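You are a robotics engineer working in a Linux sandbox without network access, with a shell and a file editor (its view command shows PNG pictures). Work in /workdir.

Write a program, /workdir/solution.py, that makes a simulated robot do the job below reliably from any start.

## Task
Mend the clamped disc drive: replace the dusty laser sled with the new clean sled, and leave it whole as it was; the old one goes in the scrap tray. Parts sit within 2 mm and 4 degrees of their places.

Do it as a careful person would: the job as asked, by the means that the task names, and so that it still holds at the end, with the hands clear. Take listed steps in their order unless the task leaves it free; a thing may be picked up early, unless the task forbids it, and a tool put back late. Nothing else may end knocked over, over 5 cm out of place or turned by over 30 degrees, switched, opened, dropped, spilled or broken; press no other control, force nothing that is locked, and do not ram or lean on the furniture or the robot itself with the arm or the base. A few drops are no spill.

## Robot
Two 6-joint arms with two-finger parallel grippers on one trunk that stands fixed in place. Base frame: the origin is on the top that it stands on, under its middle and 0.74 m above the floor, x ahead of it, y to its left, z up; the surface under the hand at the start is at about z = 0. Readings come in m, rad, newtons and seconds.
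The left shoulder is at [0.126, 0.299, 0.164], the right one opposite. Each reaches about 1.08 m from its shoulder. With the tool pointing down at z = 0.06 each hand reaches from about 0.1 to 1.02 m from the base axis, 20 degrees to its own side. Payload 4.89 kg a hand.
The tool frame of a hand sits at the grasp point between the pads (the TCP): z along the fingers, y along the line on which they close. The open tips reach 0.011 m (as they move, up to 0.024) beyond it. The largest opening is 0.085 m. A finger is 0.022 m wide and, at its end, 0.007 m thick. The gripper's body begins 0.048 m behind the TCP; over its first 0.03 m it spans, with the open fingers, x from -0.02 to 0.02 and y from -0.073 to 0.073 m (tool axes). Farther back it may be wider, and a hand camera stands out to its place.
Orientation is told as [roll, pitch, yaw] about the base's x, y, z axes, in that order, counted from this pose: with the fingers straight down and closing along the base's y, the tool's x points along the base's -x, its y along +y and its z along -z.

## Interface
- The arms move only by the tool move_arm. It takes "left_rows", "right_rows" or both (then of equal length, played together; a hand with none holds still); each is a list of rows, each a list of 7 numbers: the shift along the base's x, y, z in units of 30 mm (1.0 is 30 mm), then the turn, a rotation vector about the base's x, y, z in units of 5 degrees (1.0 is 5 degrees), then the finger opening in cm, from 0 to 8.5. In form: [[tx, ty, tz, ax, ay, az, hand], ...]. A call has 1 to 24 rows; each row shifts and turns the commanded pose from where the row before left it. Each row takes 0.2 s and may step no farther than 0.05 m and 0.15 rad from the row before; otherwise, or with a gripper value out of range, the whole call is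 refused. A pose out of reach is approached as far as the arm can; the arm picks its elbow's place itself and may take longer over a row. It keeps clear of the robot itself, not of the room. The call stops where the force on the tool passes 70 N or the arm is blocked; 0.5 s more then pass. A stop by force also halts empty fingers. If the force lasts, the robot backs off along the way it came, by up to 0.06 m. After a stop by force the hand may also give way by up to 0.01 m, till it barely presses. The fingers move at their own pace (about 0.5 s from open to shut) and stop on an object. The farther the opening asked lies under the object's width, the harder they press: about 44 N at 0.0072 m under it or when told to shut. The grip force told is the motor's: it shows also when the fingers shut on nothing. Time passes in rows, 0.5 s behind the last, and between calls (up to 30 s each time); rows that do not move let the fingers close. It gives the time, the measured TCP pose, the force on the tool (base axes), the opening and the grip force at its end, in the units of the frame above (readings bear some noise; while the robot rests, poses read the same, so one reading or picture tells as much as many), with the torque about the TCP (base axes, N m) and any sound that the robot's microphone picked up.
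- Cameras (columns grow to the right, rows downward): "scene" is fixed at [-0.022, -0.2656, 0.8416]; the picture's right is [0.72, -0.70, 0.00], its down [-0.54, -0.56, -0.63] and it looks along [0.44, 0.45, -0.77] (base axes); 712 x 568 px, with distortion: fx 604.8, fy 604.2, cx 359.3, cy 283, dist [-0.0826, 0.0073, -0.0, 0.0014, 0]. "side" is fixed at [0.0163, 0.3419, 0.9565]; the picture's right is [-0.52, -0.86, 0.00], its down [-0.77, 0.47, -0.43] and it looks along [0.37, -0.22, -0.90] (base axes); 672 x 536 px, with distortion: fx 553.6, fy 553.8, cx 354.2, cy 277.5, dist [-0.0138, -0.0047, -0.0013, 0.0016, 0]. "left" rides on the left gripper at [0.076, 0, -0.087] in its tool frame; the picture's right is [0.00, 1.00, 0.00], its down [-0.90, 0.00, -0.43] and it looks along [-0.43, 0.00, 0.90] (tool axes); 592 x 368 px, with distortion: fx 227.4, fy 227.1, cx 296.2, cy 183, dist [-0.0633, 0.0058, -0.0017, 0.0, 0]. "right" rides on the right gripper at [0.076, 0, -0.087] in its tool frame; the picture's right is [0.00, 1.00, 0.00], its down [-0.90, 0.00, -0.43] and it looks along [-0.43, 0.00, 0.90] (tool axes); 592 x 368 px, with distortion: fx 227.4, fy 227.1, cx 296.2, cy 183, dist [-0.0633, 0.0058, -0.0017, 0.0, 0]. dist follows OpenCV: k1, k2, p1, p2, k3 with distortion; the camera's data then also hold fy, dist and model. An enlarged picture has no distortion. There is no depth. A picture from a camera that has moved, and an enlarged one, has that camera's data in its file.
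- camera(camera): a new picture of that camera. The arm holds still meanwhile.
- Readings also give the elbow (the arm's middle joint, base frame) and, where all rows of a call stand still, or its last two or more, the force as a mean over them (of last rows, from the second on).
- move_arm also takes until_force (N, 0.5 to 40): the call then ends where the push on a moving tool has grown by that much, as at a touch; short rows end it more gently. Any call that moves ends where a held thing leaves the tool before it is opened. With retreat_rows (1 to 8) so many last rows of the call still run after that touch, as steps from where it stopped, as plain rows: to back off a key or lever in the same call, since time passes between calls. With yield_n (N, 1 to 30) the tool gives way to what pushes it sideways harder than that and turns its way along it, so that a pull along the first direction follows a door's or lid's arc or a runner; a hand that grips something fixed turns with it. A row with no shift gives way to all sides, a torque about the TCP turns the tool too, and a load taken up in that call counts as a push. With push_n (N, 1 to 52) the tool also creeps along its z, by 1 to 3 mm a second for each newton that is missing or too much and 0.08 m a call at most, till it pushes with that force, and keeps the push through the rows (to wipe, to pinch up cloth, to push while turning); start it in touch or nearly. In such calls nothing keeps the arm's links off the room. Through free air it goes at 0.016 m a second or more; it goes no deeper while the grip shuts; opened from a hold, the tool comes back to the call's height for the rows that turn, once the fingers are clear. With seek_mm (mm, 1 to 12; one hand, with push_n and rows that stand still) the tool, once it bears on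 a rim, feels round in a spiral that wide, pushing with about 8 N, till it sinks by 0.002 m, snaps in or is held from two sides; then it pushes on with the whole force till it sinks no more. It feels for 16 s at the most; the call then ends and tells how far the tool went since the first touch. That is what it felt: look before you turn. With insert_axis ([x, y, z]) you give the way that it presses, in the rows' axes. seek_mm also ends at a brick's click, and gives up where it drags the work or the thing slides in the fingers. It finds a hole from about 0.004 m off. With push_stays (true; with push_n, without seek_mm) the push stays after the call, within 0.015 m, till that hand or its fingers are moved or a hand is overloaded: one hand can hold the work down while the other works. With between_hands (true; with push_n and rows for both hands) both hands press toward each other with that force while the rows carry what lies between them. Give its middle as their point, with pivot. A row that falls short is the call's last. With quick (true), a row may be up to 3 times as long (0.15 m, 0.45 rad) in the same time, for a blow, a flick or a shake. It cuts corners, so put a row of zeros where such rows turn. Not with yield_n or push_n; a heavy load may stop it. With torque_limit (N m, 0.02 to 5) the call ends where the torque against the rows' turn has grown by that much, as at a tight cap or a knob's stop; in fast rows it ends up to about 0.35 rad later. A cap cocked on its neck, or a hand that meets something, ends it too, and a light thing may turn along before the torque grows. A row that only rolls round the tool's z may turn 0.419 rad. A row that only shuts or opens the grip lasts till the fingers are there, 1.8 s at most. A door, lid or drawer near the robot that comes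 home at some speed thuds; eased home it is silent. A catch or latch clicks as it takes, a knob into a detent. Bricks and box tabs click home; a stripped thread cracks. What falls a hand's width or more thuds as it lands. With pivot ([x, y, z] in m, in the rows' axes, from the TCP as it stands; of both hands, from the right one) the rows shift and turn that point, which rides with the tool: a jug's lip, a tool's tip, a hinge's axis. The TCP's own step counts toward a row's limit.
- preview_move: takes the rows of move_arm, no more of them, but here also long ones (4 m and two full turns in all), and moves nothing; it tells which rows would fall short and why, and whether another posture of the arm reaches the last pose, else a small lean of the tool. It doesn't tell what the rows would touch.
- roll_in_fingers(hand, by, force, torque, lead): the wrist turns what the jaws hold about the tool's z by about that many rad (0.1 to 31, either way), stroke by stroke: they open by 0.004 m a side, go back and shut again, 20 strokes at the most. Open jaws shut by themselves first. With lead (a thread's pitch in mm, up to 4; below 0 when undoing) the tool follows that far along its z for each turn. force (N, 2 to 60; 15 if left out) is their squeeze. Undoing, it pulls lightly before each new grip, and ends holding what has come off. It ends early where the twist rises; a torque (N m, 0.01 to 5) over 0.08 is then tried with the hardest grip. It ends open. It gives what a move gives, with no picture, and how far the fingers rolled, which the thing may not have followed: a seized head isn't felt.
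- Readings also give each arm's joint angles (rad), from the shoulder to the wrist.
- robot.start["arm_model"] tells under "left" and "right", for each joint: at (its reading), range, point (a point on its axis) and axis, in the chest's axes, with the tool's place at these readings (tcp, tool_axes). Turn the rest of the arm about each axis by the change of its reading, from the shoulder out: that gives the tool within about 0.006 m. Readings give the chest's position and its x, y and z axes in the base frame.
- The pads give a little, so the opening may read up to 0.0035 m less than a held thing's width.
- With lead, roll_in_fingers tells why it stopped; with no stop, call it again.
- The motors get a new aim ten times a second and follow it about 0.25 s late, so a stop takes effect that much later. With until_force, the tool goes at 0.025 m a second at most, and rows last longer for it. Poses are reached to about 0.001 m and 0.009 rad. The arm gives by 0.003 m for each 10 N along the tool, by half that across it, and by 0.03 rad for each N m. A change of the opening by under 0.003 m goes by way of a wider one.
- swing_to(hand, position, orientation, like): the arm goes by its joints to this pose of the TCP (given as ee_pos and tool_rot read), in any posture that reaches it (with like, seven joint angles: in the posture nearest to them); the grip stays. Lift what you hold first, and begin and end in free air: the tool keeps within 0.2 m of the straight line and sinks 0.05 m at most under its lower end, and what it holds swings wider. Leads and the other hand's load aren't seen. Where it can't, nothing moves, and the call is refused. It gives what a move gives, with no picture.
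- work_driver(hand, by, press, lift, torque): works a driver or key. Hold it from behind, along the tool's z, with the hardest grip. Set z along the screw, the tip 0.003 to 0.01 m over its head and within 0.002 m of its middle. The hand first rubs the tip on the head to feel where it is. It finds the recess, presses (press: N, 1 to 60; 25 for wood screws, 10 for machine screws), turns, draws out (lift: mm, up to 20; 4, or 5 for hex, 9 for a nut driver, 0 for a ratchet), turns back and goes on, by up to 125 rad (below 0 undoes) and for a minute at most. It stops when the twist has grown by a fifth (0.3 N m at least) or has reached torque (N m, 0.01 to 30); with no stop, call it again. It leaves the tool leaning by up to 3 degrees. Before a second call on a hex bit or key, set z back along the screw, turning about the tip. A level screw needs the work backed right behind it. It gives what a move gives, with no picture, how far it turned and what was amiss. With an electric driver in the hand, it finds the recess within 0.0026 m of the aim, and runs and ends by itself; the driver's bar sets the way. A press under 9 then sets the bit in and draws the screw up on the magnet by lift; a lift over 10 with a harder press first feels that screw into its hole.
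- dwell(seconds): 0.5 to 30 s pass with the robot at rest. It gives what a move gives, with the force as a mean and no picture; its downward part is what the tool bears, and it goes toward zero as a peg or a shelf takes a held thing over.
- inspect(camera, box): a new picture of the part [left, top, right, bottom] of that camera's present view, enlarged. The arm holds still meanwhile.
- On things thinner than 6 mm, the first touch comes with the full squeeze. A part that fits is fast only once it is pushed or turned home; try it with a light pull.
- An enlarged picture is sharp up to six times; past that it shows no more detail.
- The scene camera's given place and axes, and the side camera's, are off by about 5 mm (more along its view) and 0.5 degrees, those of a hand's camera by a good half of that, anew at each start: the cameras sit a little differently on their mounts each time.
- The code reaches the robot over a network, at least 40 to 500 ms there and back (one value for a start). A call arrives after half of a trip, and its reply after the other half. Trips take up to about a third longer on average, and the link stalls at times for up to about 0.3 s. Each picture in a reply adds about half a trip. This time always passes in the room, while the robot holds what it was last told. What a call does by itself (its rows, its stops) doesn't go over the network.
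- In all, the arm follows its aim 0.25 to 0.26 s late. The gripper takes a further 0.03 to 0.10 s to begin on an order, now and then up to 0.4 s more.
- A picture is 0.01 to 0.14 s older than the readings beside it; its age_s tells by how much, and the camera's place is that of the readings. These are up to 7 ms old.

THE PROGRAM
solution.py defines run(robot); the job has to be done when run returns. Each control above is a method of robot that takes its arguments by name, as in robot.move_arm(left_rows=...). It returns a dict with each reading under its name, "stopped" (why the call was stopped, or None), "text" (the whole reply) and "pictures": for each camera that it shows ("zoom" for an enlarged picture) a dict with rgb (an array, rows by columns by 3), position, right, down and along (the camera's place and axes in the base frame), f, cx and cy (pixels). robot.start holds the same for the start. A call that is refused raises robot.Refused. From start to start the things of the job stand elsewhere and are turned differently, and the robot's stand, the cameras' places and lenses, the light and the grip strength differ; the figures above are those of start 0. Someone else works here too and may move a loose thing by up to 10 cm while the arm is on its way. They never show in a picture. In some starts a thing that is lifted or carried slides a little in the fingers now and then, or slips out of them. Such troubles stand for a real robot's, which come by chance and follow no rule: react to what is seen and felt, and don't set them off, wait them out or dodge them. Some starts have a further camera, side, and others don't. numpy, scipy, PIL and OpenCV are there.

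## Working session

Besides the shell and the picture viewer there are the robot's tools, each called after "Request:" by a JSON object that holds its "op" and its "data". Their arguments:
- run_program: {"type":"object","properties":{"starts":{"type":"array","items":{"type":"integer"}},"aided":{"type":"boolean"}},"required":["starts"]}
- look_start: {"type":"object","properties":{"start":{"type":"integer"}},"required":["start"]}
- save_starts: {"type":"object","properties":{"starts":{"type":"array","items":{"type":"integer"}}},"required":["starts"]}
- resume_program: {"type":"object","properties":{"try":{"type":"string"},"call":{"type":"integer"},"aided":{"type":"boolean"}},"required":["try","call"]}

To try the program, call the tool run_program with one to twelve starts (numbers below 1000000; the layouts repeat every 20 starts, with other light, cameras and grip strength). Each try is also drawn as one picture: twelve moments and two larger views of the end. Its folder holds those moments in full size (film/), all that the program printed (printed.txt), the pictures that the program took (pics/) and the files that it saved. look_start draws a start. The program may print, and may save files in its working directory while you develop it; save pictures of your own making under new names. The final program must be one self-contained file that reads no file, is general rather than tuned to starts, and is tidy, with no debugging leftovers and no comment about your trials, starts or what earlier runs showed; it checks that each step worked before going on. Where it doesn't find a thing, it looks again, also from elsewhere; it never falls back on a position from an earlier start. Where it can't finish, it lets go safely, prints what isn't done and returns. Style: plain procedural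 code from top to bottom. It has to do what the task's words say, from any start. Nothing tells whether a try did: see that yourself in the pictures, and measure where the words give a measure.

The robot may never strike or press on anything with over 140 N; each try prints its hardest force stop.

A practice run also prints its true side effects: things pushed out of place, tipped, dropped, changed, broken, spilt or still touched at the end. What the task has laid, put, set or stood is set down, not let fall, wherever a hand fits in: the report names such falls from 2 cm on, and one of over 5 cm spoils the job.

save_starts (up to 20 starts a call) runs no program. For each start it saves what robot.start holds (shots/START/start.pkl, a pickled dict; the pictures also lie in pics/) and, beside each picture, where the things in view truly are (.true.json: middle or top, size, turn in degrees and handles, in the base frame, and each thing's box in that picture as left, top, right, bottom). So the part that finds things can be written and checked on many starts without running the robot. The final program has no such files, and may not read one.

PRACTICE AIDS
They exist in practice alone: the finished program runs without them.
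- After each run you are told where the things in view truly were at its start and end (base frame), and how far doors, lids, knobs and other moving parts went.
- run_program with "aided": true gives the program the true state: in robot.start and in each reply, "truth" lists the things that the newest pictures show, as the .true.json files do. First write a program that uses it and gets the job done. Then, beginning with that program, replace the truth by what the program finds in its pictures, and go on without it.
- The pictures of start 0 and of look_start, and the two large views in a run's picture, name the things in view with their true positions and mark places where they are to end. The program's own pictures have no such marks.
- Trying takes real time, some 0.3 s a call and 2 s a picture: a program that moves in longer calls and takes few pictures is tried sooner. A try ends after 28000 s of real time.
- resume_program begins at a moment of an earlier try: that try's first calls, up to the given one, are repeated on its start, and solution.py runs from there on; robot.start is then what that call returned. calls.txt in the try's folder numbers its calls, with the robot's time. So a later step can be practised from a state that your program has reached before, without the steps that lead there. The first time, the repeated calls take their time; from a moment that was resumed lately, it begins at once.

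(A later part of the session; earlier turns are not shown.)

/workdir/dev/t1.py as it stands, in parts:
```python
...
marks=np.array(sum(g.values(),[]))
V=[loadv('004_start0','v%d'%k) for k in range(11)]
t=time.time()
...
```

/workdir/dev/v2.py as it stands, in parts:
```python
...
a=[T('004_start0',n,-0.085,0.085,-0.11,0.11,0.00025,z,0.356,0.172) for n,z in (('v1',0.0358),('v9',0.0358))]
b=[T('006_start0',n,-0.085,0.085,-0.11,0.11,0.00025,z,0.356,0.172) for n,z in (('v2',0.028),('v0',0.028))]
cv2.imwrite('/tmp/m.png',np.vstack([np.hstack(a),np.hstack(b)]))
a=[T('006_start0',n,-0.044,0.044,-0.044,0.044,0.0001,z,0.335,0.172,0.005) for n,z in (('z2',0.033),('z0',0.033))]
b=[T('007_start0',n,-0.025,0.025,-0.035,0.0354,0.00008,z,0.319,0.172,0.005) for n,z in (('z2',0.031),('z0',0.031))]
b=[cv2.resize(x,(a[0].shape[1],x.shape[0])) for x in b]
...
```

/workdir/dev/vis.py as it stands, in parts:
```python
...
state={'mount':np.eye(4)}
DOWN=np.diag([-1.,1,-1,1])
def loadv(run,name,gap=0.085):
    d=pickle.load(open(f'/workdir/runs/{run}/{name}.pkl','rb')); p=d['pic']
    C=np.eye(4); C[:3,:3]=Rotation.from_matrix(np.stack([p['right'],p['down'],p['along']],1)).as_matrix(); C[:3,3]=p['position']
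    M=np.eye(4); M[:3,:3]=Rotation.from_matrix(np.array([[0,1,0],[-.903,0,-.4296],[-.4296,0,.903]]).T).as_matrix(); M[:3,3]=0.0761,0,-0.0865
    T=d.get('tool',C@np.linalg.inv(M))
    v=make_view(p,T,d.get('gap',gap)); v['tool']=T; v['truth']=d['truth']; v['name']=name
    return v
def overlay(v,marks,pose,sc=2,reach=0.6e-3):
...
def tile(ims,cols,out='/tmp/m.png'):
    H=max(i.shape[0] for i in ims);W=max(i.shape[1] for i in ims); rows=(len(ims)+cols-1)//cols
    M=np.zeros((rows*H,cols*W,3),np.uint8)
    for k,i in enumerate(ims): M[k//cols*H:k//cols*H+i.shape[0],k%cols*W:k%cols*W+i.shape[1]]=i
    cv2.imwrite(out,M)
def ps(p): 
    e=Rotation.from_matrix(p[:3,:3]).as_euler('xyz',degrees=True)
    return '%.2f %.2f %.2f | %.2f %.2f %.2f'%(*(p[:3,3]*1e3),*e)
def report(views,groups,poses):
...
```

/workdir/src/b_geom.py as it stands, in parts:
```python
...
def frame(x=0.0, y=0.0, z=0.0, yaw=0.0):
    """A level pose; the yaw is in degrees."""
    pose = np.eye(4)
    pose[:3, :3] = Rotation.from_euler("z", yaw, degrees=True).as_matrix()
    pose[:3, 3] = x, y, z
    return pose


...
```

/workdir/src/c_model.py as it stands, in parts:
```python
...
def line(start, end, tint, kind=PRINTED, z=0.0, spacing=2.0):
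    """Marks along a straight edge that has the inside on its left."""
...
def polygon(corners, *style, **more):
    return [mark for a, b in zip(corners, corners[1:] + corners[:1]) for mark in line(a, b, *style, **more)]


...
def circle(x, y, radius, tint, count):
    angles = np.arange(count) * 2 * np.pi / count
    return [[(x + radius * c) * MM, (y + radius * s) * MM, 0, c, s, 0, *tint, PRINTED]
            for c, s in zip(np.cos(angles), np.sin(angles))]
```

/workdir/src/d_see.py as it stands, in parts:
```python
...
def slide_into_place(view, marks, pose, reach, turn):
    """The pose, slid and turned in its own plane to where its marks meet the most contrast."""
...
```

View /tmp/m.png

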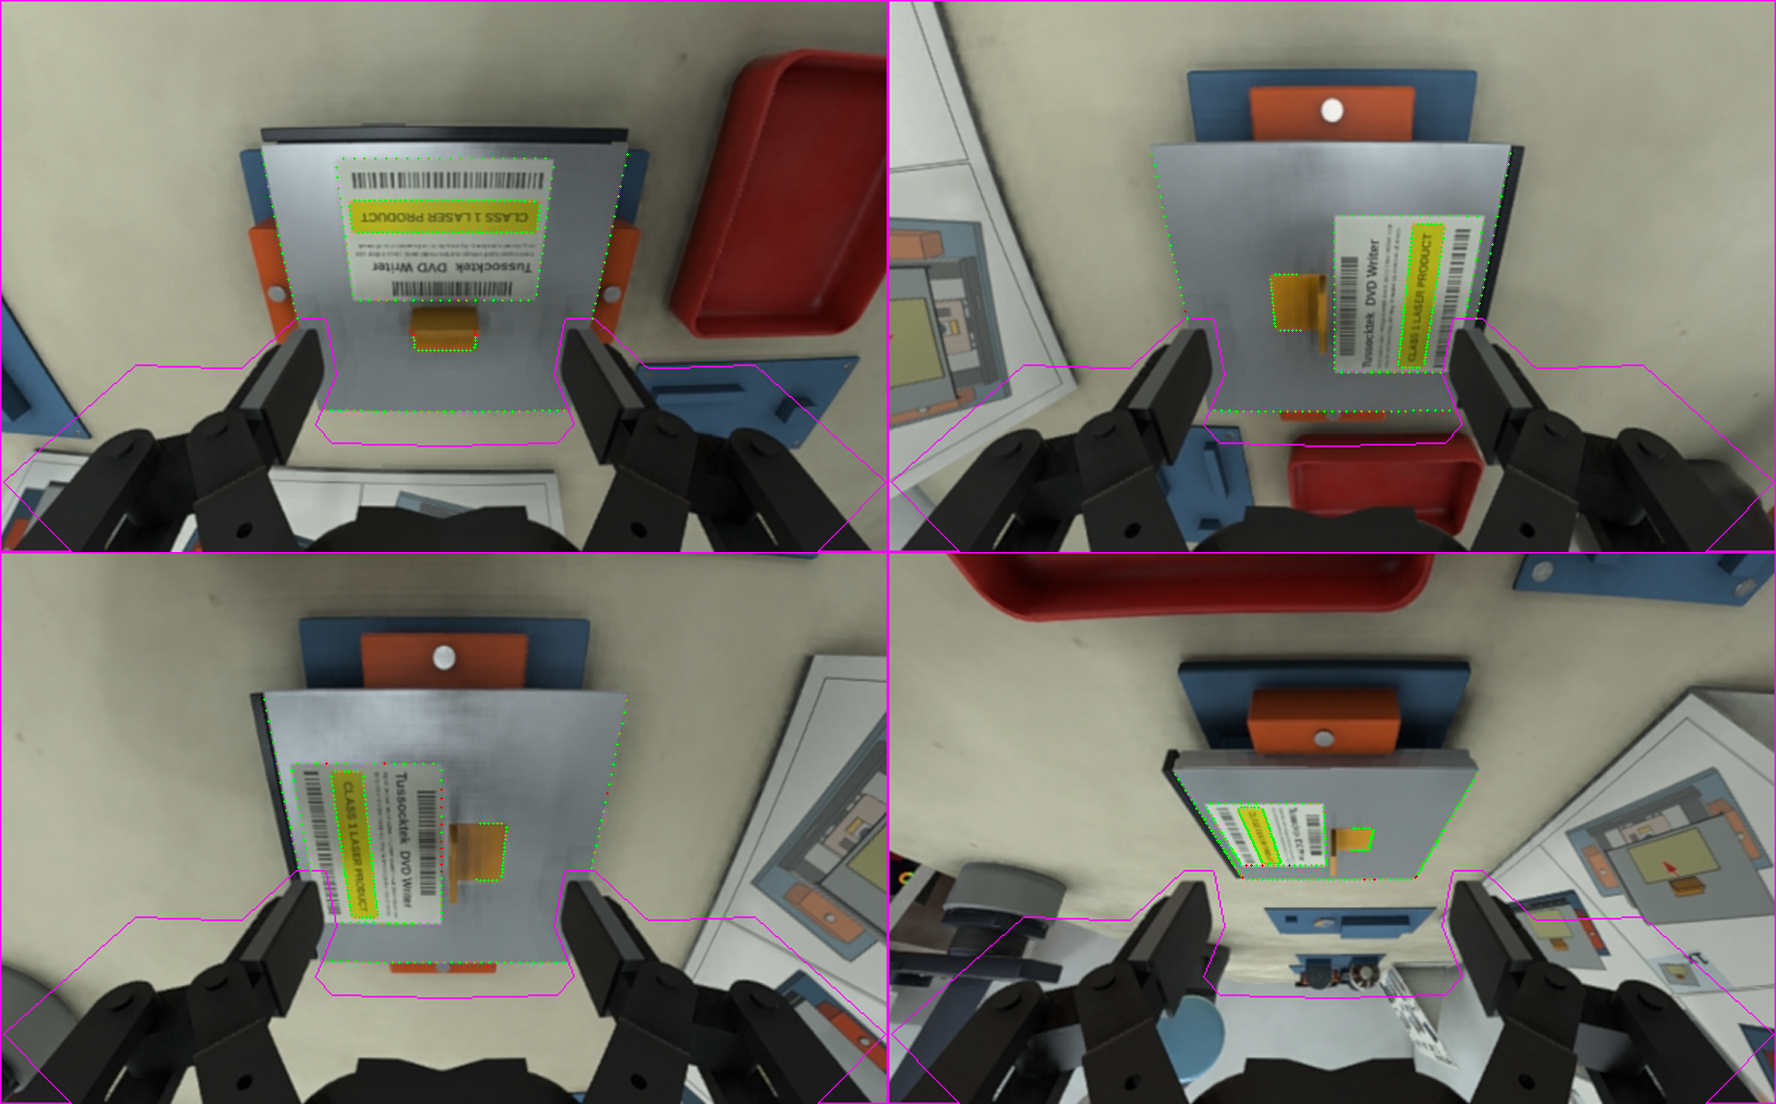

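```bash
cd /workdir/dev; cat > t2.py <<'E'
from vis import *
gl=dict(outline=polygon(box(-65.6,64.8,-65.9,65.9),ANY,RIM,spacing=4),label=polygon(box(-60.4,-1.85,-39.3,39.3),ANY,spacing=4),stripe=polygon(box(-45.05,-32.45,-36,36),YELLOW,spacing=2),
 foot=line((25.1,-14),(25.1,14),AMBER)+line((25,14),(12,14),AMBER)+line((12,-14),(25,-14),AMBER))
LID=np.array(sum(gl.values(),[]))
V=[loadv('004_start0','v%d'%k) for k in range(11)]
# pin the yaw gauge with the known zero yaw of this start
pose,q=fit(V,LID,frame(0.356,0.1725,0.036),FLAT*(1,1,1,1,1,0),(3e-3,2e-3,1e-3,.6e-3,.6e-3),True)
print(ps(pose),q,ps(state['mount'])); np.save('m0.npy',state['mount'])
for n in ('zt',):
    v=loadv('004_start0',n); print(n,ps(fit([v],LID,pose,FLAT)[0]))
gp=dict(outline=line((-34,-26),(34,-26),COPPER,RIM)+line((38,-22),(38,22),COPPER,RIM)+line((34,26),(-34,26),COPPER,RIM)+line((-38,22),(-38,-22),COPPER,RIM),
  window=polygon(box(-30,2,-7,7)[::-1],ANY,RIM), ring=circle(20,0,12.3,GREY,40),
  vents=sum([polygon(box(-26,-12,y-.7,y+.7),DARK) for y in (-13,-16,-19)],[]))
M=np.array(sum(gp.values(),[]))
V=[loadv('006_start0',n) for n in ('v0','v1','v2','v3','v4','z0','z1','z2','z3','z4')]+[loadv('007_start0','b0',0.064)]
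P=[]
for v in V:
    p,q=fit([v],M,frame(0.335,0.1725,0.033),FLAT); p6,q6=fit([v],M,p,FREE); P.append(p6)
    print(v['name'],ps(p),'%.2f'%q,'   ',ps(p6),'%.2f'%q6)
report(V,{k:v for k,v in gp.items() if k!='vents'},P)
for y in (-13,-16,-19): report(V,{'vent':polygon(box(-26,-12,y-.7,y+.7),DARK)},P)
ims=[overlay(V[k],M,P[k],1) for k in (5,7,10)]
out=[(12,-14),(12,14),(9,14),(9,21),(-9,21),(-9,14),(-12,14),(-12,-14),(-9,-14),(-9,-21),(9,-21),(9,-14)]
gs=dict(outline=polygon(out,ANY,RIM,spacing=1.2),strip=polygon(box(-12,-6,-12,12),AMBER,spacing=1.2),ring=circle(4,0,5.4,DARK,28),lens=circle(4,0,3,ANY,16))
M=np.array(sum(gs.values(),[]))
V=[loadv('007_start0',n) for n in ('v0','v1','v2','v3','v4','z0','z1','z2','z3','z4')]
P=[]
for v in V:
    p,q=fit([v],M,frame(0.319,0.1725,0.031),FLAT); p6,q6=fit([v],M,p,FREE); P.append(p6)
    print(v['name'],ps(p),'%.2f'%q,'   ',ps(p6),'%.2f'%q6)
for n in ('c3z','c4z'):
    v=loadv('008_start0',n,0.0425); p=frame(*(v['tool'][:3,3]-(0,0,0.018))); p=slide_into_place(v,M,p,0.003,3); p6,q6=fit([v],M,p,FREE); V.append(v);P.append(p6)
    print(n,ps(np.linalg.inv(v['tool']@DOWN)@p6),q6)
report(V,gs,P)
ims+=[overlay(V[k],M,P[k],1) for k in (5,7,10)]
tile(ims,3)
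E
python t2.py
```

```text
355.95 172.71 36.00 | 0.00 0.00 0.00 0.9468189233278956 0.52 0.47 1.24 | -0.20 0.21 0.01
zt 356.23 172.31 36.00 | 0.00 0.00 -0.22
v0 335.06 172.94 33.00 | 0.00 0.00 -0.34 0.95     335.05 173.42 33.68 | -0.11 -0.43 -0.01 1.00
v1 334.86 172.76 33.00 | 0.00 0.00 -0.21 0.99     334.85 172.74 32.86 | -0.52 -0.41 -0.06 0.99
v2 334.59 172.52 33.00 | 0.00 0.00 -0.30 0.98     334.59 172.56 32.90 | -0.90 -0.68 -0.21 0.99
v3 334.76 172.75 33.00 | 0.00 0.00 -0.22 0.95     334.64 172.62 33.40 | -0.56 0.05 -0.14 0.94
v4 334.92 172.44 33.00 | 0.00 0.00 -0.35 0.97     334.97 172.27 33.33 | -0.67 0.08 -0.12 0.98
z0 335.19 172.78 33.00 | 0.00 0.00 -0.19 0.93     335.25 173.06 33.39 | 0.03 -0.01 -0.19 0.95
z1 335.09 172.76 33.00 | 0.00 0.00 -0.21 0.94     335.06 172.75 32.96 | -0.28 -0.42 -0.07 0.97
z2 334.83 172.67 33.00 | 0.00 0.00 -0.30 0.92     334.81 172.71 32.84 | -1.18 -0.78 -0.16 0.94
z3 334.74 172.97 33.00 | 0.00 0.00 -0.25 0.83     334.63 172.89 33.33 | -0.69 -0.20 -0.14 0.88
z4 334.71 172.73 33.00 | 0.00 0.00 -0.36 0.87     334.75 172.62 33.31 | -0.65 0.04 -0.00 0.88
b0 334.87 172.80 33.00 | 0.00 0.00 -0.38 0.95     334.65 172.88 33.02 | -1.23 -0.79 -0.22 0.99
outline  (0.0, -1.0, 26.0)        0.11  0.02  0.08   .     .    0.03  0.05  0.09   .     .    0.08
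outline  (1.0, -0.0, 38.0)       -0.08 -0.11 -0.08 -0.15  0.06 -0.01 -0.02 -0.29 -0.02 -0.02 -0.11
outline  (0.0, 1.0, 26.0)          .     .    0.01  0.01 -0.04   .     .    0.01 -0.01 -0.02 -0.00
outline  (-1.0, -0.0, 38.0)       0.18 -0.01   .    0.12  0.02  0.02 -0.01   .    0.03  0.02   .  
window   (0.0, -1.0, -7.0)       -0.02  0.04   .     .     .   -0.03  0.01   .     .     .     .  
window   (-1.0, -0.0, -2.0)      -0.09   .     .     .    0.04 -0.19   .     .     .   -0.03   .  
window   (0.0, 1.0, -7.0)          .     .     .   -0.35 -0.31   .     .     .   -0.36 -0.38   .  
window   (1.0, -0.0, -30.0)        .   -0.07 -0.01  0.21   .     .   -0.11 -0.03 -0.11   .   -0.10
ring                              0.03  0.12  0.10  0.16  0.16  0.01  0.07  0.09  0.19  0.13  0.04
vent     (0.0, -1.0, 13.7)        0.06 -0.01  0.00 -0.01 -0.02 -0.00 -0.06 -0.04 -0.05 -0.03  0.02
vent     (1.0, -0.0, -12.0)       0.01  0.06 -0.06 -0.01 -0.02 -0.01 -0.01 -0.00  0.01 -0.02  0.10
vent     (0.0, 1.0, -12.3)        0.38  0.24  0.14  0.15  0.27  0.00 -0.01  0.00  0.01  0.04  0.11
vent     (-1.0, -0.0, 26.0)      -0.09 -0.07 -0.11 -0.05 -0.05 -0.01 -0.02 -0.07 -0.06  0.01 -0.13
vent     (0.0, -1.0, 16.7)       -0.08  0.02  0.00  0.01  0.03 -0.01 -0.04 -0.04 -0.04 -0.01 -0.01
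vent     (1.0, -0.0, -12.0)       0.09 -0.01 -0.08  0.01 -0.01  0.01 -0.02 -0.02 -0.01 -0.01  0.10
vent     (0.0, 1.0, -15.3)        0.10  0.07  0.08  0.07  0.12  0.02 -0.01  0.01 -0.01 -0.00  0.07
vent     (-1.0, -0.0, 26.0)      -0.10 -0.04 -0.09 -0.11 -0.02 -0.01 -0.05 -0.06 -0.06 -0.02 -0.08
vent     (0.0, -1.0, 19.7)        0.28  0.22  0.06  0.08  0.24 -0.00 -0.04 -0.04 -0.02  0.02  0.03
vent     (1.0, -0.0, -12.0)       0.10  0.01 -0.08 -0.04  0.19  0.00 -0.01 -0.02 -0.00  0.01 -0.07
vent     (0.0, 1.0, -18.3)        0.18  0.06  0.06  0.05  0.02  0.01 -0.02  0.00 -0.03 -0.00  0.06
vent     (-1.0, -0.0, 26.0)      -0.05 -0.02 -0.06 -0.03 -0.21 -0.03 -0.04 -0.05 -0.07 -0.03 -0.15
v0 319.03 172.85 31.00 | 0.00 0.00 0.36 0.82     319.11 173.90 32.71 | 2.39 0.60 0.52 0.85
v1 318.61 172.99 31.00 | 0.00 0.00 -0.01 0.97     319.24 172.33 29.81 | -0.27 0.79 -0.17 0.86
v2 318.76 172.60 31.00 | 0.00 0.00 0.02 0.84     318.66 172.59 31.02 | -0.08 2.18 0.07 0.81
v3 318.68 172.41 31.00 | 0.00 0.00 0.20 0.87     318.91 172.74 30.31 | 0.42 0.85 0.13 0.91
v4 318.84 172.88 31.00 | 0.00 0.00 -0.05 0.86     319.39 170.43 34.66 | -2.59 0.50 0.50 0.91
z0 319.25 172.61 31.00 | 0.00 0.00 -0.35 0.87     319.37 173.47 32.15 | -0.13 -0.45 0.13 0.88
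z1 319.10 172.94 31.00 | 0.00 0.00 -0.04 0.89     318.80 173.18 31.61 | 0.81 -0.16 0.20 0.89
z2 318.77 172.85 31.00 | 0.00 0.00 0.05 0.75     318.69 172.85 31.37 | 0.04 1.69 0.05 0.75
z3 318.68 172.78 31.00 | 0.00 0.00 -0.07 0.88     318.36 172.47 31.77 | -0.77 0.55 -0.35 0.88
z4 318.51 173.22 31.00 | 0.00 0.00 0.05 0.81     319.00 171.21 33.95 | -1.08 -0.41 0.26 0.85
c3z 0.06 0.30 -16.69 | -0.09 1.32 0.11 0.7132352941176471
c4z 0.00 0.28 -16.61 | -0.40 1.44 -0.08 0.7132352941176471
outline  (1.0, -0.0, 12.0)        0.08 -0.09 -0.21 -0.27  0.15  0.00 -0.04 -0.01 -0.02  0.04 -0.01  0.00
outline  (0.0, 1.0, 14.0)          .     .   -0.12 -0.38  0.00   .     .   -0.12 -0.20  0.36 -0.13 -0.16
outline  (1.0, -0.0, 9.0)        -0.04 -0.08  0.07  0.01 -0.15   .   -0.06 -0.02 -0.07 -0.52 -0.05 -0.05
outline  (0.0, 1.0, 21.0)          .     .   -0.02 -0.05 -0.05   .     .    0.01 -0.03   .     .     .  
outline  (-1.0, -0.0, 9.0)       -0.39   .     .     .   -0.18 -0.26   .     .     .   -0.19   .     .  
outline  (-1.0, -0.0, 12.0)       0.12   .     .     .    0.04  0.02   .     .     .   -0.00   .     .  
outline  (0.0, -1.0, 14.0)        0.27 -0.14 -0.04   .     .    0.52 -0.15 -0.07   .     .   -0.11 -0.06
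outline  (0.0, -1.0, 21.0)       -0.11 -0.02  0.00   .     .     .   -0.01  0.01   .     .     .     .  
strip    (0.0, -1.0, 12.0)        0.10  0.19  0.06  0.18  0.04 -0.04  0.20 -0.01  0.13 -0.02  0.02  0.01
strip    (1.0, -0.0, -6.0)        0.27  0.03  0.01  0.02 -0.01  0.10  0.16  0.01  0.12 -0.02  0.02  0.01
strip    (0.0, 1.0, 12.0)         0.65  0.29  0.03  0.09  0.35 -0.01  0.05 -0.02  0.04 -0.01  0.01 -0.00
strip    (-1.0, -0.0, 12.0)       0.05  0.47  0.43  0.38 -0.02  0.01  0.03  0.27  0.04 -0.01  0.33  0.35
ring                              0.02  0.05 -0.03  0.01 -0.01  0.03  0.08  0.07  0.06  0.00  0.09  0.10
lens                             -0.04 -0.02  0.02  0.02  0.07 -0.10 -0.08 -0.07 -0.07 -0.05 -0.09 -0.11
```

View /tmp/m.png

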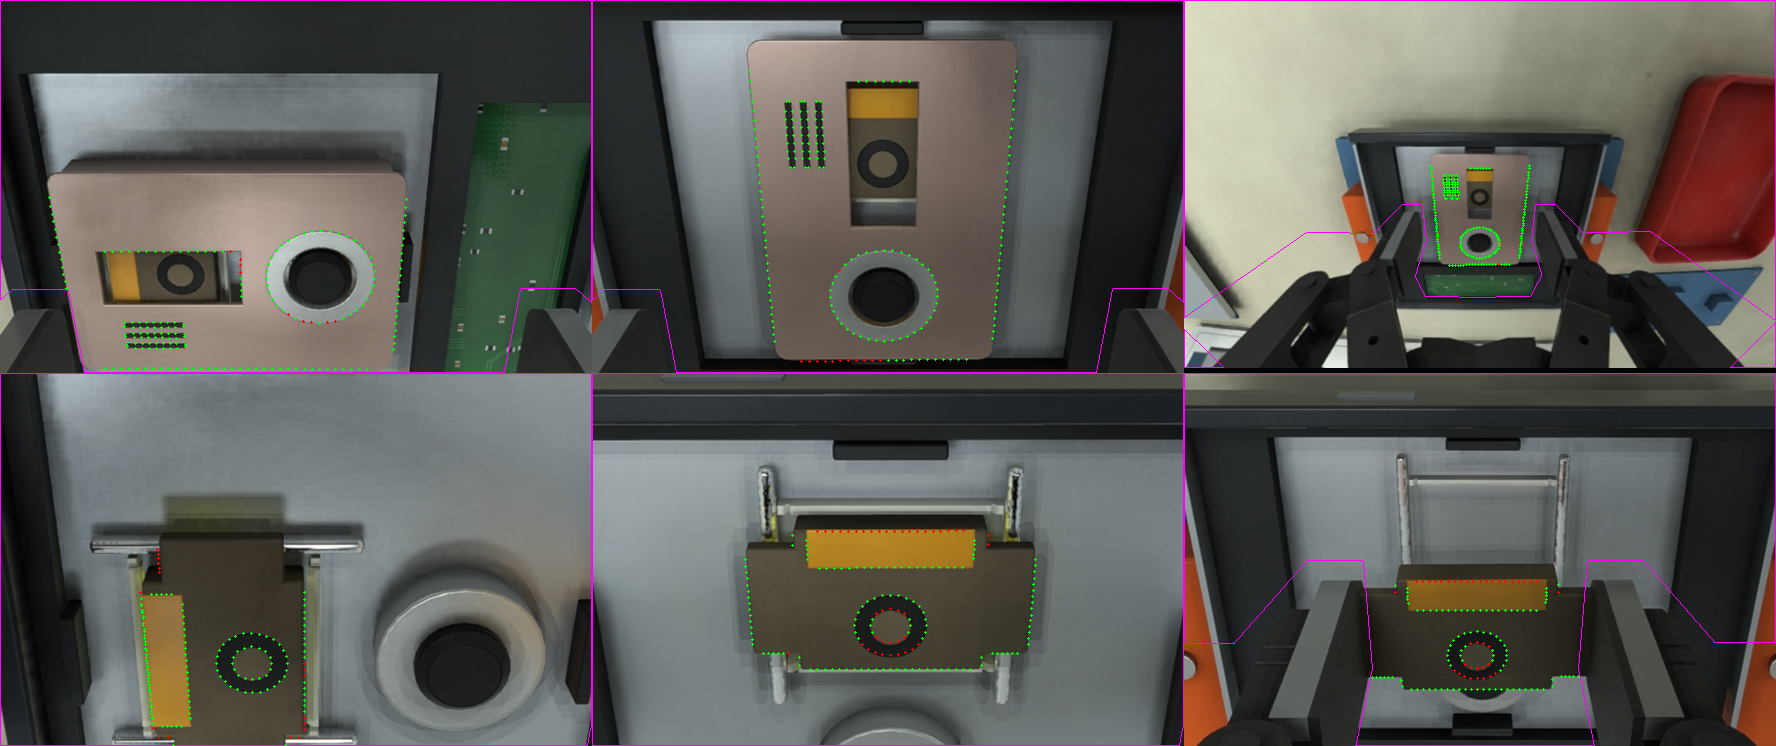

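```bash
cd /workdir && ls -la . src dev runs && for f in src/*.py; do echo "=== $f"; cat $f; done
```

```text
.:
total 40
drwxr-xr-x  8 agent agent 4096 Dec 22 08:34 .
drwxr-xr-x 22 root  root  4096 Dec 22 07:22 ..
drwxr-xr-x  2 agent agent 4096 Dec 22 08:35 dev
drwxr-xr-x  2 agent agent 4096 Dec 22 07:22 pics
drwxr-xr-x 10 agent agent 4096 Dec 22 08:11 runs
drwxr-xr-x 22 agent agent 4096 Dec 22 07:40 shots
-rw-r--r--  1 agent agent 4188 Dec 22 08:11 solution.py
drwxr-xr-x  2 agent agent 4096 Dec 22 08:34 src
drwxr-xr-x  3 agent agent 4096 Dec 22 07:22 start0

dev:
total 8168
drwxr-xr-x 2 agent agent    4096 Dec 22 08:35 .
drwxr-xr-x 8 agent agent    4096 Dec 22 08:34 ..
-rw-r--r-- 1 agent agent    3265 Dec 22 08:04 cal.py
-rw-r--r-- 1 agent agent     852 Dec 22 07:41 e1.py
-rw-r--r-- 1 agent agent     412 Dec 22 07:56 e2.py
-rw-r--r-- 1 agent agent     865 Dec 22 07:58 e3.py
-rw-r--r-- 1 agent agent     996 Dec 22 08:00 e4.py
-rw-r--r-- 1 agent agent     958 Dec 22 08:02 e5.py
-rw-r--r-- 1 agent agent     950 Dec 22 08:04 e6.py
-rw-r--r-- 1 agent agent    1866 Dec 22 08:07 e7.py
-rw-r--r-- 1 agent agent     883 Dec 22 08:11 e8.py
-rw-r--r-- 1 agent agent    3305 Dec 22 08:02 lib.py
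-rw-r--r-- 1 agent agent     256 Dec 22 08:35 m0.npy
-rw-r--r-- 1 agent agent     176 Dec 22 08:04 m0_left.npy
-rw-r--r-- 1 agent agent     655 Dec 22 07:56 mont.py
-rw-r--r-- 1 agent agent     795 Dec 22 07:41 ov.py
-rw-r--r-- 1 agent agent 2467402 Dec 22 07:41 ov0.png
-rw-r--r-- 1 agent agent 2494301 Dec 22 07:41 ov1.png
-rw-r--r-- 1 agent agent 2445903 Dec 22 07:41 ov2.png
-rw-r--r-- 1 agent agent     893 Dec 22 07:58 ov2.py
-rw-r--r-- 1 agent agent  855032 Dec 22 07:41 ov3.png
-rwxr-xr-x 1 agent agent     202 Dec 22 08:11 pp.sh
-rw-r--r-- 1 agent agent     867 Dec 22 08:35 t1.py
-rw-r--r-- 1 agent agent    2378 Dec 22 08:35 t2.py
-rw-r--r-- 1 agent agent     461 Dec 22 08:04 v1.py
-rw-r--r-- 1 agent agent     832 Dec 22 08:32 v2.py
-rw-r--r-- 1 agent agent    2521 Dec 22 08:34 vis.py

runs:
total 40
drwxr-xr-x 10 agent agent 4096 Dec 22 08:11 .
drwxr-xr-x  8 agent agent 4096 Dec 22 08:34 ..
drwxr-xr-x  4 agent agent 4096 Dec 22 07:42 002_start0
drwxr-xr-x  4 agent agent 4096 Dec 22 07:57 003_start0
drwxr-xr-x  4 agent agent 4096 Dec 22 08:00 004_start0
drwxr-xr-x  4 agent agent 4096 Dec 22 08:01 005_start0
drwxr-xr-x  4 agent agent 4096 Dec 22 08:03 006_start0
drwxr-xr-x  4 agent agent 4096 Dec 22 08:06 007_start0
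drwxr-xr-x  4 agent agent 4096 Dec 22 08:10 008_start0
drwxr-xr-x  4 agent agent 4096 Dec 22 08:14 009_start0

src:
total 32
drwxr-xr-x 2 agent agent 4096 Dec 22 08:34 .
drwxr-xr-x 8 agent agent 4096 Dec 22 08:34 ..
-rw-r--r-- 1 agent agent  128 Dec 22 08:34 a_head.py
-rw-r--r-- 1 agent agent 1011 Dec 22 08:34 b_geom.py
-rw-r--r-- 1 agent agent 1628 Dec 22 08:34 c_model.py
-rw-r--r-- 1 agent agent 8370 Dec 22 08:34 d_see.py
=== src/a_head.py
import cv2
import numpy as np
from scipy.optimize import least_squares
from scipy.spatial.transform import Rotation

MM = 0.001
=== src/b_geom.py


# ---------------------------------------------------------------- poses (4 x 4 matrices)

def frame(x=0.0, y=0.0, z=0.0, yaw=0.0):
    """A level pose; the yaw is in degrees."""
    pose = np.eye(4)
    pose[:3, :3] = Rotation.from_euler("z", yaw, degrees=True).as_matrix()
    pose[:3, 3] = x, y, z
    return pose


def nudge(step):
    """The pose made of a shift and a rotation vector."""
    pose = np.eye(4)
    pose[:3, :3] = Rotation.from_rotvec(step[3:]).as_matrix()
    pose[:3, 3] = step[:3]
    return pose


def carry(pose, points):
    return np.asarray(points) @ pose[:3, :3].T + pose[:3, 3]


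def yaw_of(pose):
    return np.degrees(np.arctan2(pose[1, 0], pose[0, 0]))


def tilt_of(pose):
    return np.degrees(np.arccos(np.clip(pose[2, 2], -1, 1)))


def apart(one, other):
    """The distance (m) and the angle (degrees) between two poses."""
    turn = Rotation.from_matrix(one[:3, :3].T @ other[:3, :3]).magnitude()
    return np.linalg.norm(one[:3, 3] - other[:3, 3]), np.degrees(turn)
=== src/c_model.py


# ---------------------------------------------------------------- what the things look like
# A mark is a point on an edge: place (3), outward normal (3), tint (3) and kind (1).
# The tint is the colour by which the inside exceeds the outside; ANY takes any contrast.
# Sizes are in mm, in the thing's own frame: origin in the middle of its top face, x toward
# the back of the drive.

ANY, DARK = (0, 0, 0), (-0.58, -0.58, -0.58)
AMBER, YELLOW = (0.7, 0.0, -0.7), (0.4, 0.4, -0.8)
COPPER, GREY, BLUE = (0.8, -0.5, -0.3), (-0.8, 0.5, 0.3), (-0.7, 0.0, 0.7)
PRINTED, RIM, FOOT = 0, 1, -1  # a rim shows if its wall faces away from the camera, a foot if toward it


def line(start, end, tint, kind=PRINTED, z=0.0, spacing=2.0):
    """Marks along a straight edge that has the inside on its left."""
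    start, end = np.array(start, float), np.array(end, float)
    length = np.linalg.norm(end - start)
    way = (end - start) / length
    margin = min(1.0 + spacing / 2, length / 4)
    steps = np.linspace(margin, length - margin, max(2, round(length / spacing)))
    return [[*(start + s * way) * MM, z * MM, way[1], -way[0], 0, *tint, kind] for s in steps]


def polygon(corners, *style, **more):
    return [mark for a, b in zip(corners, corners[1:] + corners[:1]) for mark in line(a, b, *style, **more)]


def box(x0, x1, y0, y1):
    return [(x0, y0), (x1, y0), (x1, y1), (x0, y1)]


def circle(x, y, radius, tint, count):
    angles = np.arange(count) * 2 * np.pi / count
    return [[(x + radius * c) * MM, (y + radius * s) * MM, 0, c, s, 0, *tint, PRINTED]
            for c, s in zip(np.cos(angles), np.sin(angles))]
=== src/d_see.py


# ---------------------------------------------------------------- cameras and edge fitting

def tip_depth(gap):
    """How far the fingertips reach beyond the TCP at an opening."""
    return np.interp(gap / MM, [0, 10, 20, 30, 40, 50, 60, 70, 85],
                     [24.0, 24.2, 24.1, 23.5, 22.4, 20.9, 18.9, 16.0, 10.8]) * MM


def project(view, points, mount=None):
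    """Pixels of points of the base frame, and their depths."""
    camera = view["camera"] @ (state["mount"] if mount is None else mount)
    local = (np.asarray(points) - camera[:3, 3]) @ camera[:3, :3]
    depth = np.maximum(local[..., 2], 1e-3)
    x, y = np.clip(local[..., 0] / depth, -2, 2), np.clip(local[..., 1] / depth, -2, 2)
    k1, k2, p1, p2, k3 = view["dist"]
    r2 = x * x + y * y
    bend = 1 + r2 * (k1 + r2 * (k2 + r2 * k3))
    u = x * bend + 2 * p1 * x * y + p2 * (r2 + 2 * x * x)
    v = y * bend + p1 * (r2 + 2 * y * y) + 2 * p2 * x * y
    return np.stack([view["f"] * u + view["cx"], view["fy"] * v + view["cy"]], -1), depth


def eye(view):
    return (view["camera"] @ state["mount"])[:3, 3]


def make_view(picture, tool, gap):
    """A picture with its camera, and a mask of the pixels that the gripper leaves free."""
    axes = np.stack([picture["right"], picture["down"], picture["along"]], 1)
    camera = np.eye(4)
    camera[:3, :3], camera[:3, 3] = Rotation.from_matrix(axes).as_matrix(), picture["position"]
    view = dict(rgb=np.float32(picture["rgb"]), camera=camera, f=picture["f"],
                fy=picture.get("fy", picture["f"]), cx=picture["cx"], cy=picture["cy"],
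                dist=picture.get("dist", np.zeros(5)))
    free = np.ones(view["rgb"].shape[:2], np.uint8)
    half, tip = gap / 2, tip_depth(gap)
    pad = [(x, y, z) for x in (-0.012, 0.012) for y, z in
           ((half - 0.001, tip + 0.001), (half + 0.009, tip + 0.001), (half - 0.001, tip - 0.045), (half + 0.017, tip - 0.035))]
    links = [(x, y, z) for x in (-0.02, 0.02) for y, z in
             ((half + 0.001, tip - 0.034), (half + 0.036, tip - 0.034), (0.078, -0.055), (0.004, -0.06))]
    palm = [(x, y, z) for x in (-0.02, 0.024) for y in (0, 0.05) for z in (-0.047, -0.07)]
    for solid in (pad, links, palm):
        for side in (1, -1):
            pixels = project(view, carry(tool, np.multiply(solid, (1, side, 1))))[0]
            cv2.fillConvexPoly(free, cv2.convexHull(np.int32(np.round(pixels))), 0)
    view["free"] = free
    return view


def sample(image, pixels):
    pixels = np.float32(pixels)
    return cv2.remap(image, pixels[..., 0], pixels[..., 1], cv2.INTER_LINEAR)


def contrast_profiles(view, marks, pose, reach):
    """For the marks in sight: the contrast across each, out to `reach` (m) on both sides."""
    places, normals = carry(pose, marks[:, :3]), marks[:, 3:6] @ pose[:3, :3].T
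    pixels, depth = project(view, places)
    along = project(view, places + MM * np.cross(pose[:3, 2], normals))[0] - pixels
    along /= np.linalg.norm(along, axis=1, keepdims=True) + 1e-9
    across = along[:, ::-1] * (1, -1)
    scale = np.sum((project(view, places + MM * normals)[0] - pixels) * across, 1) / MM
    across, scale = across * np.sign(scale)[:, None], np.abs(scale)
    toward = eye(view) - places
    facing = np.sum(toward * normals, 1) / np.linalg.norm(toward, axis=1)
    shown = (facing * marks[:, 9] < 0.02) & (toward @ pose[:3, 2] > 0.02) & (depth > 0.03)
    for side in (-3, 3):
        shown &= sample(view["free"], (pixels + side * across)[None])[0] > 0
    if shown.sum() < 12:
        return None
    marks, pixels, along, across, scale = (a[shown] for a in (marks, pixels, along, across, scale))
    count = int(2 * max(1.5, reach * np.median(scale))) + 1
    offsets = np.arange(-count - 5, count + 6) / 2
    width = np.clip(0.5 * MM * np.median(scale), 0.7, 3.0)
    grid = pixels[:, None] + offsets[None, :, None] * across[:, None]
    colours = np.mean([sample(view["rgb"], grid + k * width * along[:, None]) for k in (-1, -0.5, 0, 0.5, 1)], 0)
    weights = np.array([1, 3, 6, 8, 6, 0, -6, -8, -6, -3, -1]) / 24
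    step = sum(w * colours[:, k:k + 2 * count + 1] for k, w in enumerate(weights))
    tinted = np.einsum("nkc,nc->nk", step, marks[:, 6:9])
    contrast = np.where(marks[:, 6:9].any(1)[:, None], tinted, np.linalg.norm(step, axis=2) / np.sqrt(3))
    return dict(marks=marks, pixels=pixels, across=across, scale=scale, offsets=offsets[5:-5], contrast=contrast)


def match_edges(view, marks, pose, reach):
    """The marks in sight, each with the pixel where its edge shows and whether it shows at all."""
    seen = contrast_profiles(view, marks, pose, reach)
    if seen is None:
        return None
    contrast, offsets = seen["contrast"], seen["offsets"]
    inner = contrast[:, 1:-1]
    peaks = (inner >= contrast[:, :-2]) & (inner > contrast[:, 2:])
    best = np.argmax(inner * peaks * (1 - 0.5 * (offsets[1:-1] / offsets[-1]) ** 2), 1)
    rows = np.arange(len(best))
    before, top, after = (contrast[rows, best + k] for k in range(3))
    offset = offsets[best + 1] + 0.25 * (before - after) / np.minimum(before - 2 * top + after, -1e-6)
    seen["found"] = peaks[rows, best] & (top > 4)
    seen["offset"] = np.where(seen["found"], offset, 0)
    seen["edges"] = seen["pixels"] + seen["offset"][:, None] * seen["across"]
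    seen["noise"] = np.hypot(0.15 + 2 / np.maximum(top, 1), 0.06 * MM * seen["scale"])
    return seen


def slide_into_place(view, marks, pose, reach, turn):
    """The pose, slid and turned in its own plane to where its marks meet the most contrast."""
    radius = np.linalg.norm(marks[:, :2], axis=1).max()
    seen = contrast_profiles(view, marks, pose, reach + np.radians(turn) * radius)
    if seen is None:
        return pose
    shifts, turns = np.linspace(-reach, reach, 15), np.radians(np.linspace(-turn, turn, 11))
    steps = np.stack(np.meshgrid(shifts, shifts, turns), -1).reshape(-1, 3)
    x, y, _, nx, ny = seen["marks"][:, :5].T
    moved = steps @ (np.stack([nx, ny, x * ny - y * nx]) * seen["scale"])
    last = len(seen["offsets"]) - 1
    columns = np.clip(np.round(2 * moved + last / 2), 0, last).astype(int)
    spread = int(reach / 7 * np.median(seen["scale"])) * 2 + 1
    gain = cv2.dilate(np.float32(np.tanh(np.maximum(seen["contrast"], 0) / 20)), np.ones((1, spread)))
    gain *= np.where(seen["marks"][:, 6:9].any(1), 1.0, 0.5)[:, None]
    dx, dy, dturn = steps[np.argmax(gain[np.arange(len(x)), columns].sum(1))]
    return pose @ nudge([dx, dy, 0, 0, 0, dturn])


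FREE = np.array([0.05, 0.05, 0.03, 0.2, 0.2, 0.5])  # how far a fit may stray: shift (m), turn (rad)
FLAT = FREE * (1, 1, 0, 0, 0, 1)
MOUNT_PLAY = np.array([0.004, 0.004, 0.004, 0.008, 0.008, 0.008])


def fit(views, marks, pose, play, reaches=(2 * MM, MM, 0.6 * MM), calibrate=False):
    """Fit a thing's pose, and on request the camera's mount, to the edges in the views.

    Returns the pose and the share of the marks in sight that lie on an edge.
    """
    first, strayed = pose, np.zeros(12 if calibrate else 6)
    if calibrate:
        play = np.r_[play, MOUNT_PLAY]
    for reach in reaches:
        matches = [(view, match_edges(view, marks, pose, reach)) for view in views]
        matches = [(view, seen) for view, seen in matches if seen is not None and seen["found"].sum() >= 8]
        if not matches:
            return pose, 0.0

        def misses(values):
            step = values * play
            trial, mount = first @ nudge(step[:6]), nudge(step[6:]) if calibrate else None
            parts = [values]
            for view, seen in matches:
                pixels = project(view, carry(trial, seen["marks"][:, :3]), mount)[0]
                miss = np.sum((pixels - seen["edges"]) * seen["across"], 1) / seen["noise"]
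                parts.append(miss[seen["found"]])
            return np.concatenate(parts)

        softness = max(1.0, reach / (0.6 * MM))
        strayed = least_squares(misses, strayed, loss="cauchy", f_scale=softness, max_nfev=25).x
        pose = first @ nudge((strayed * play)[:6])
        if calibrate:
            state["mount"] = nudge((strayed * play)[6:])
    matches = [match_edges(view, marks, pose, 0.6 * MM) for view in views]
    hits = [seen["found"] & (np.abs(seen["offset"]) < 0.4 + 0.15 * MM * seen["scale"]) for seen in matches if seen]
    return pose, np.concatenate(hits).mean() if hits else 0.0
```

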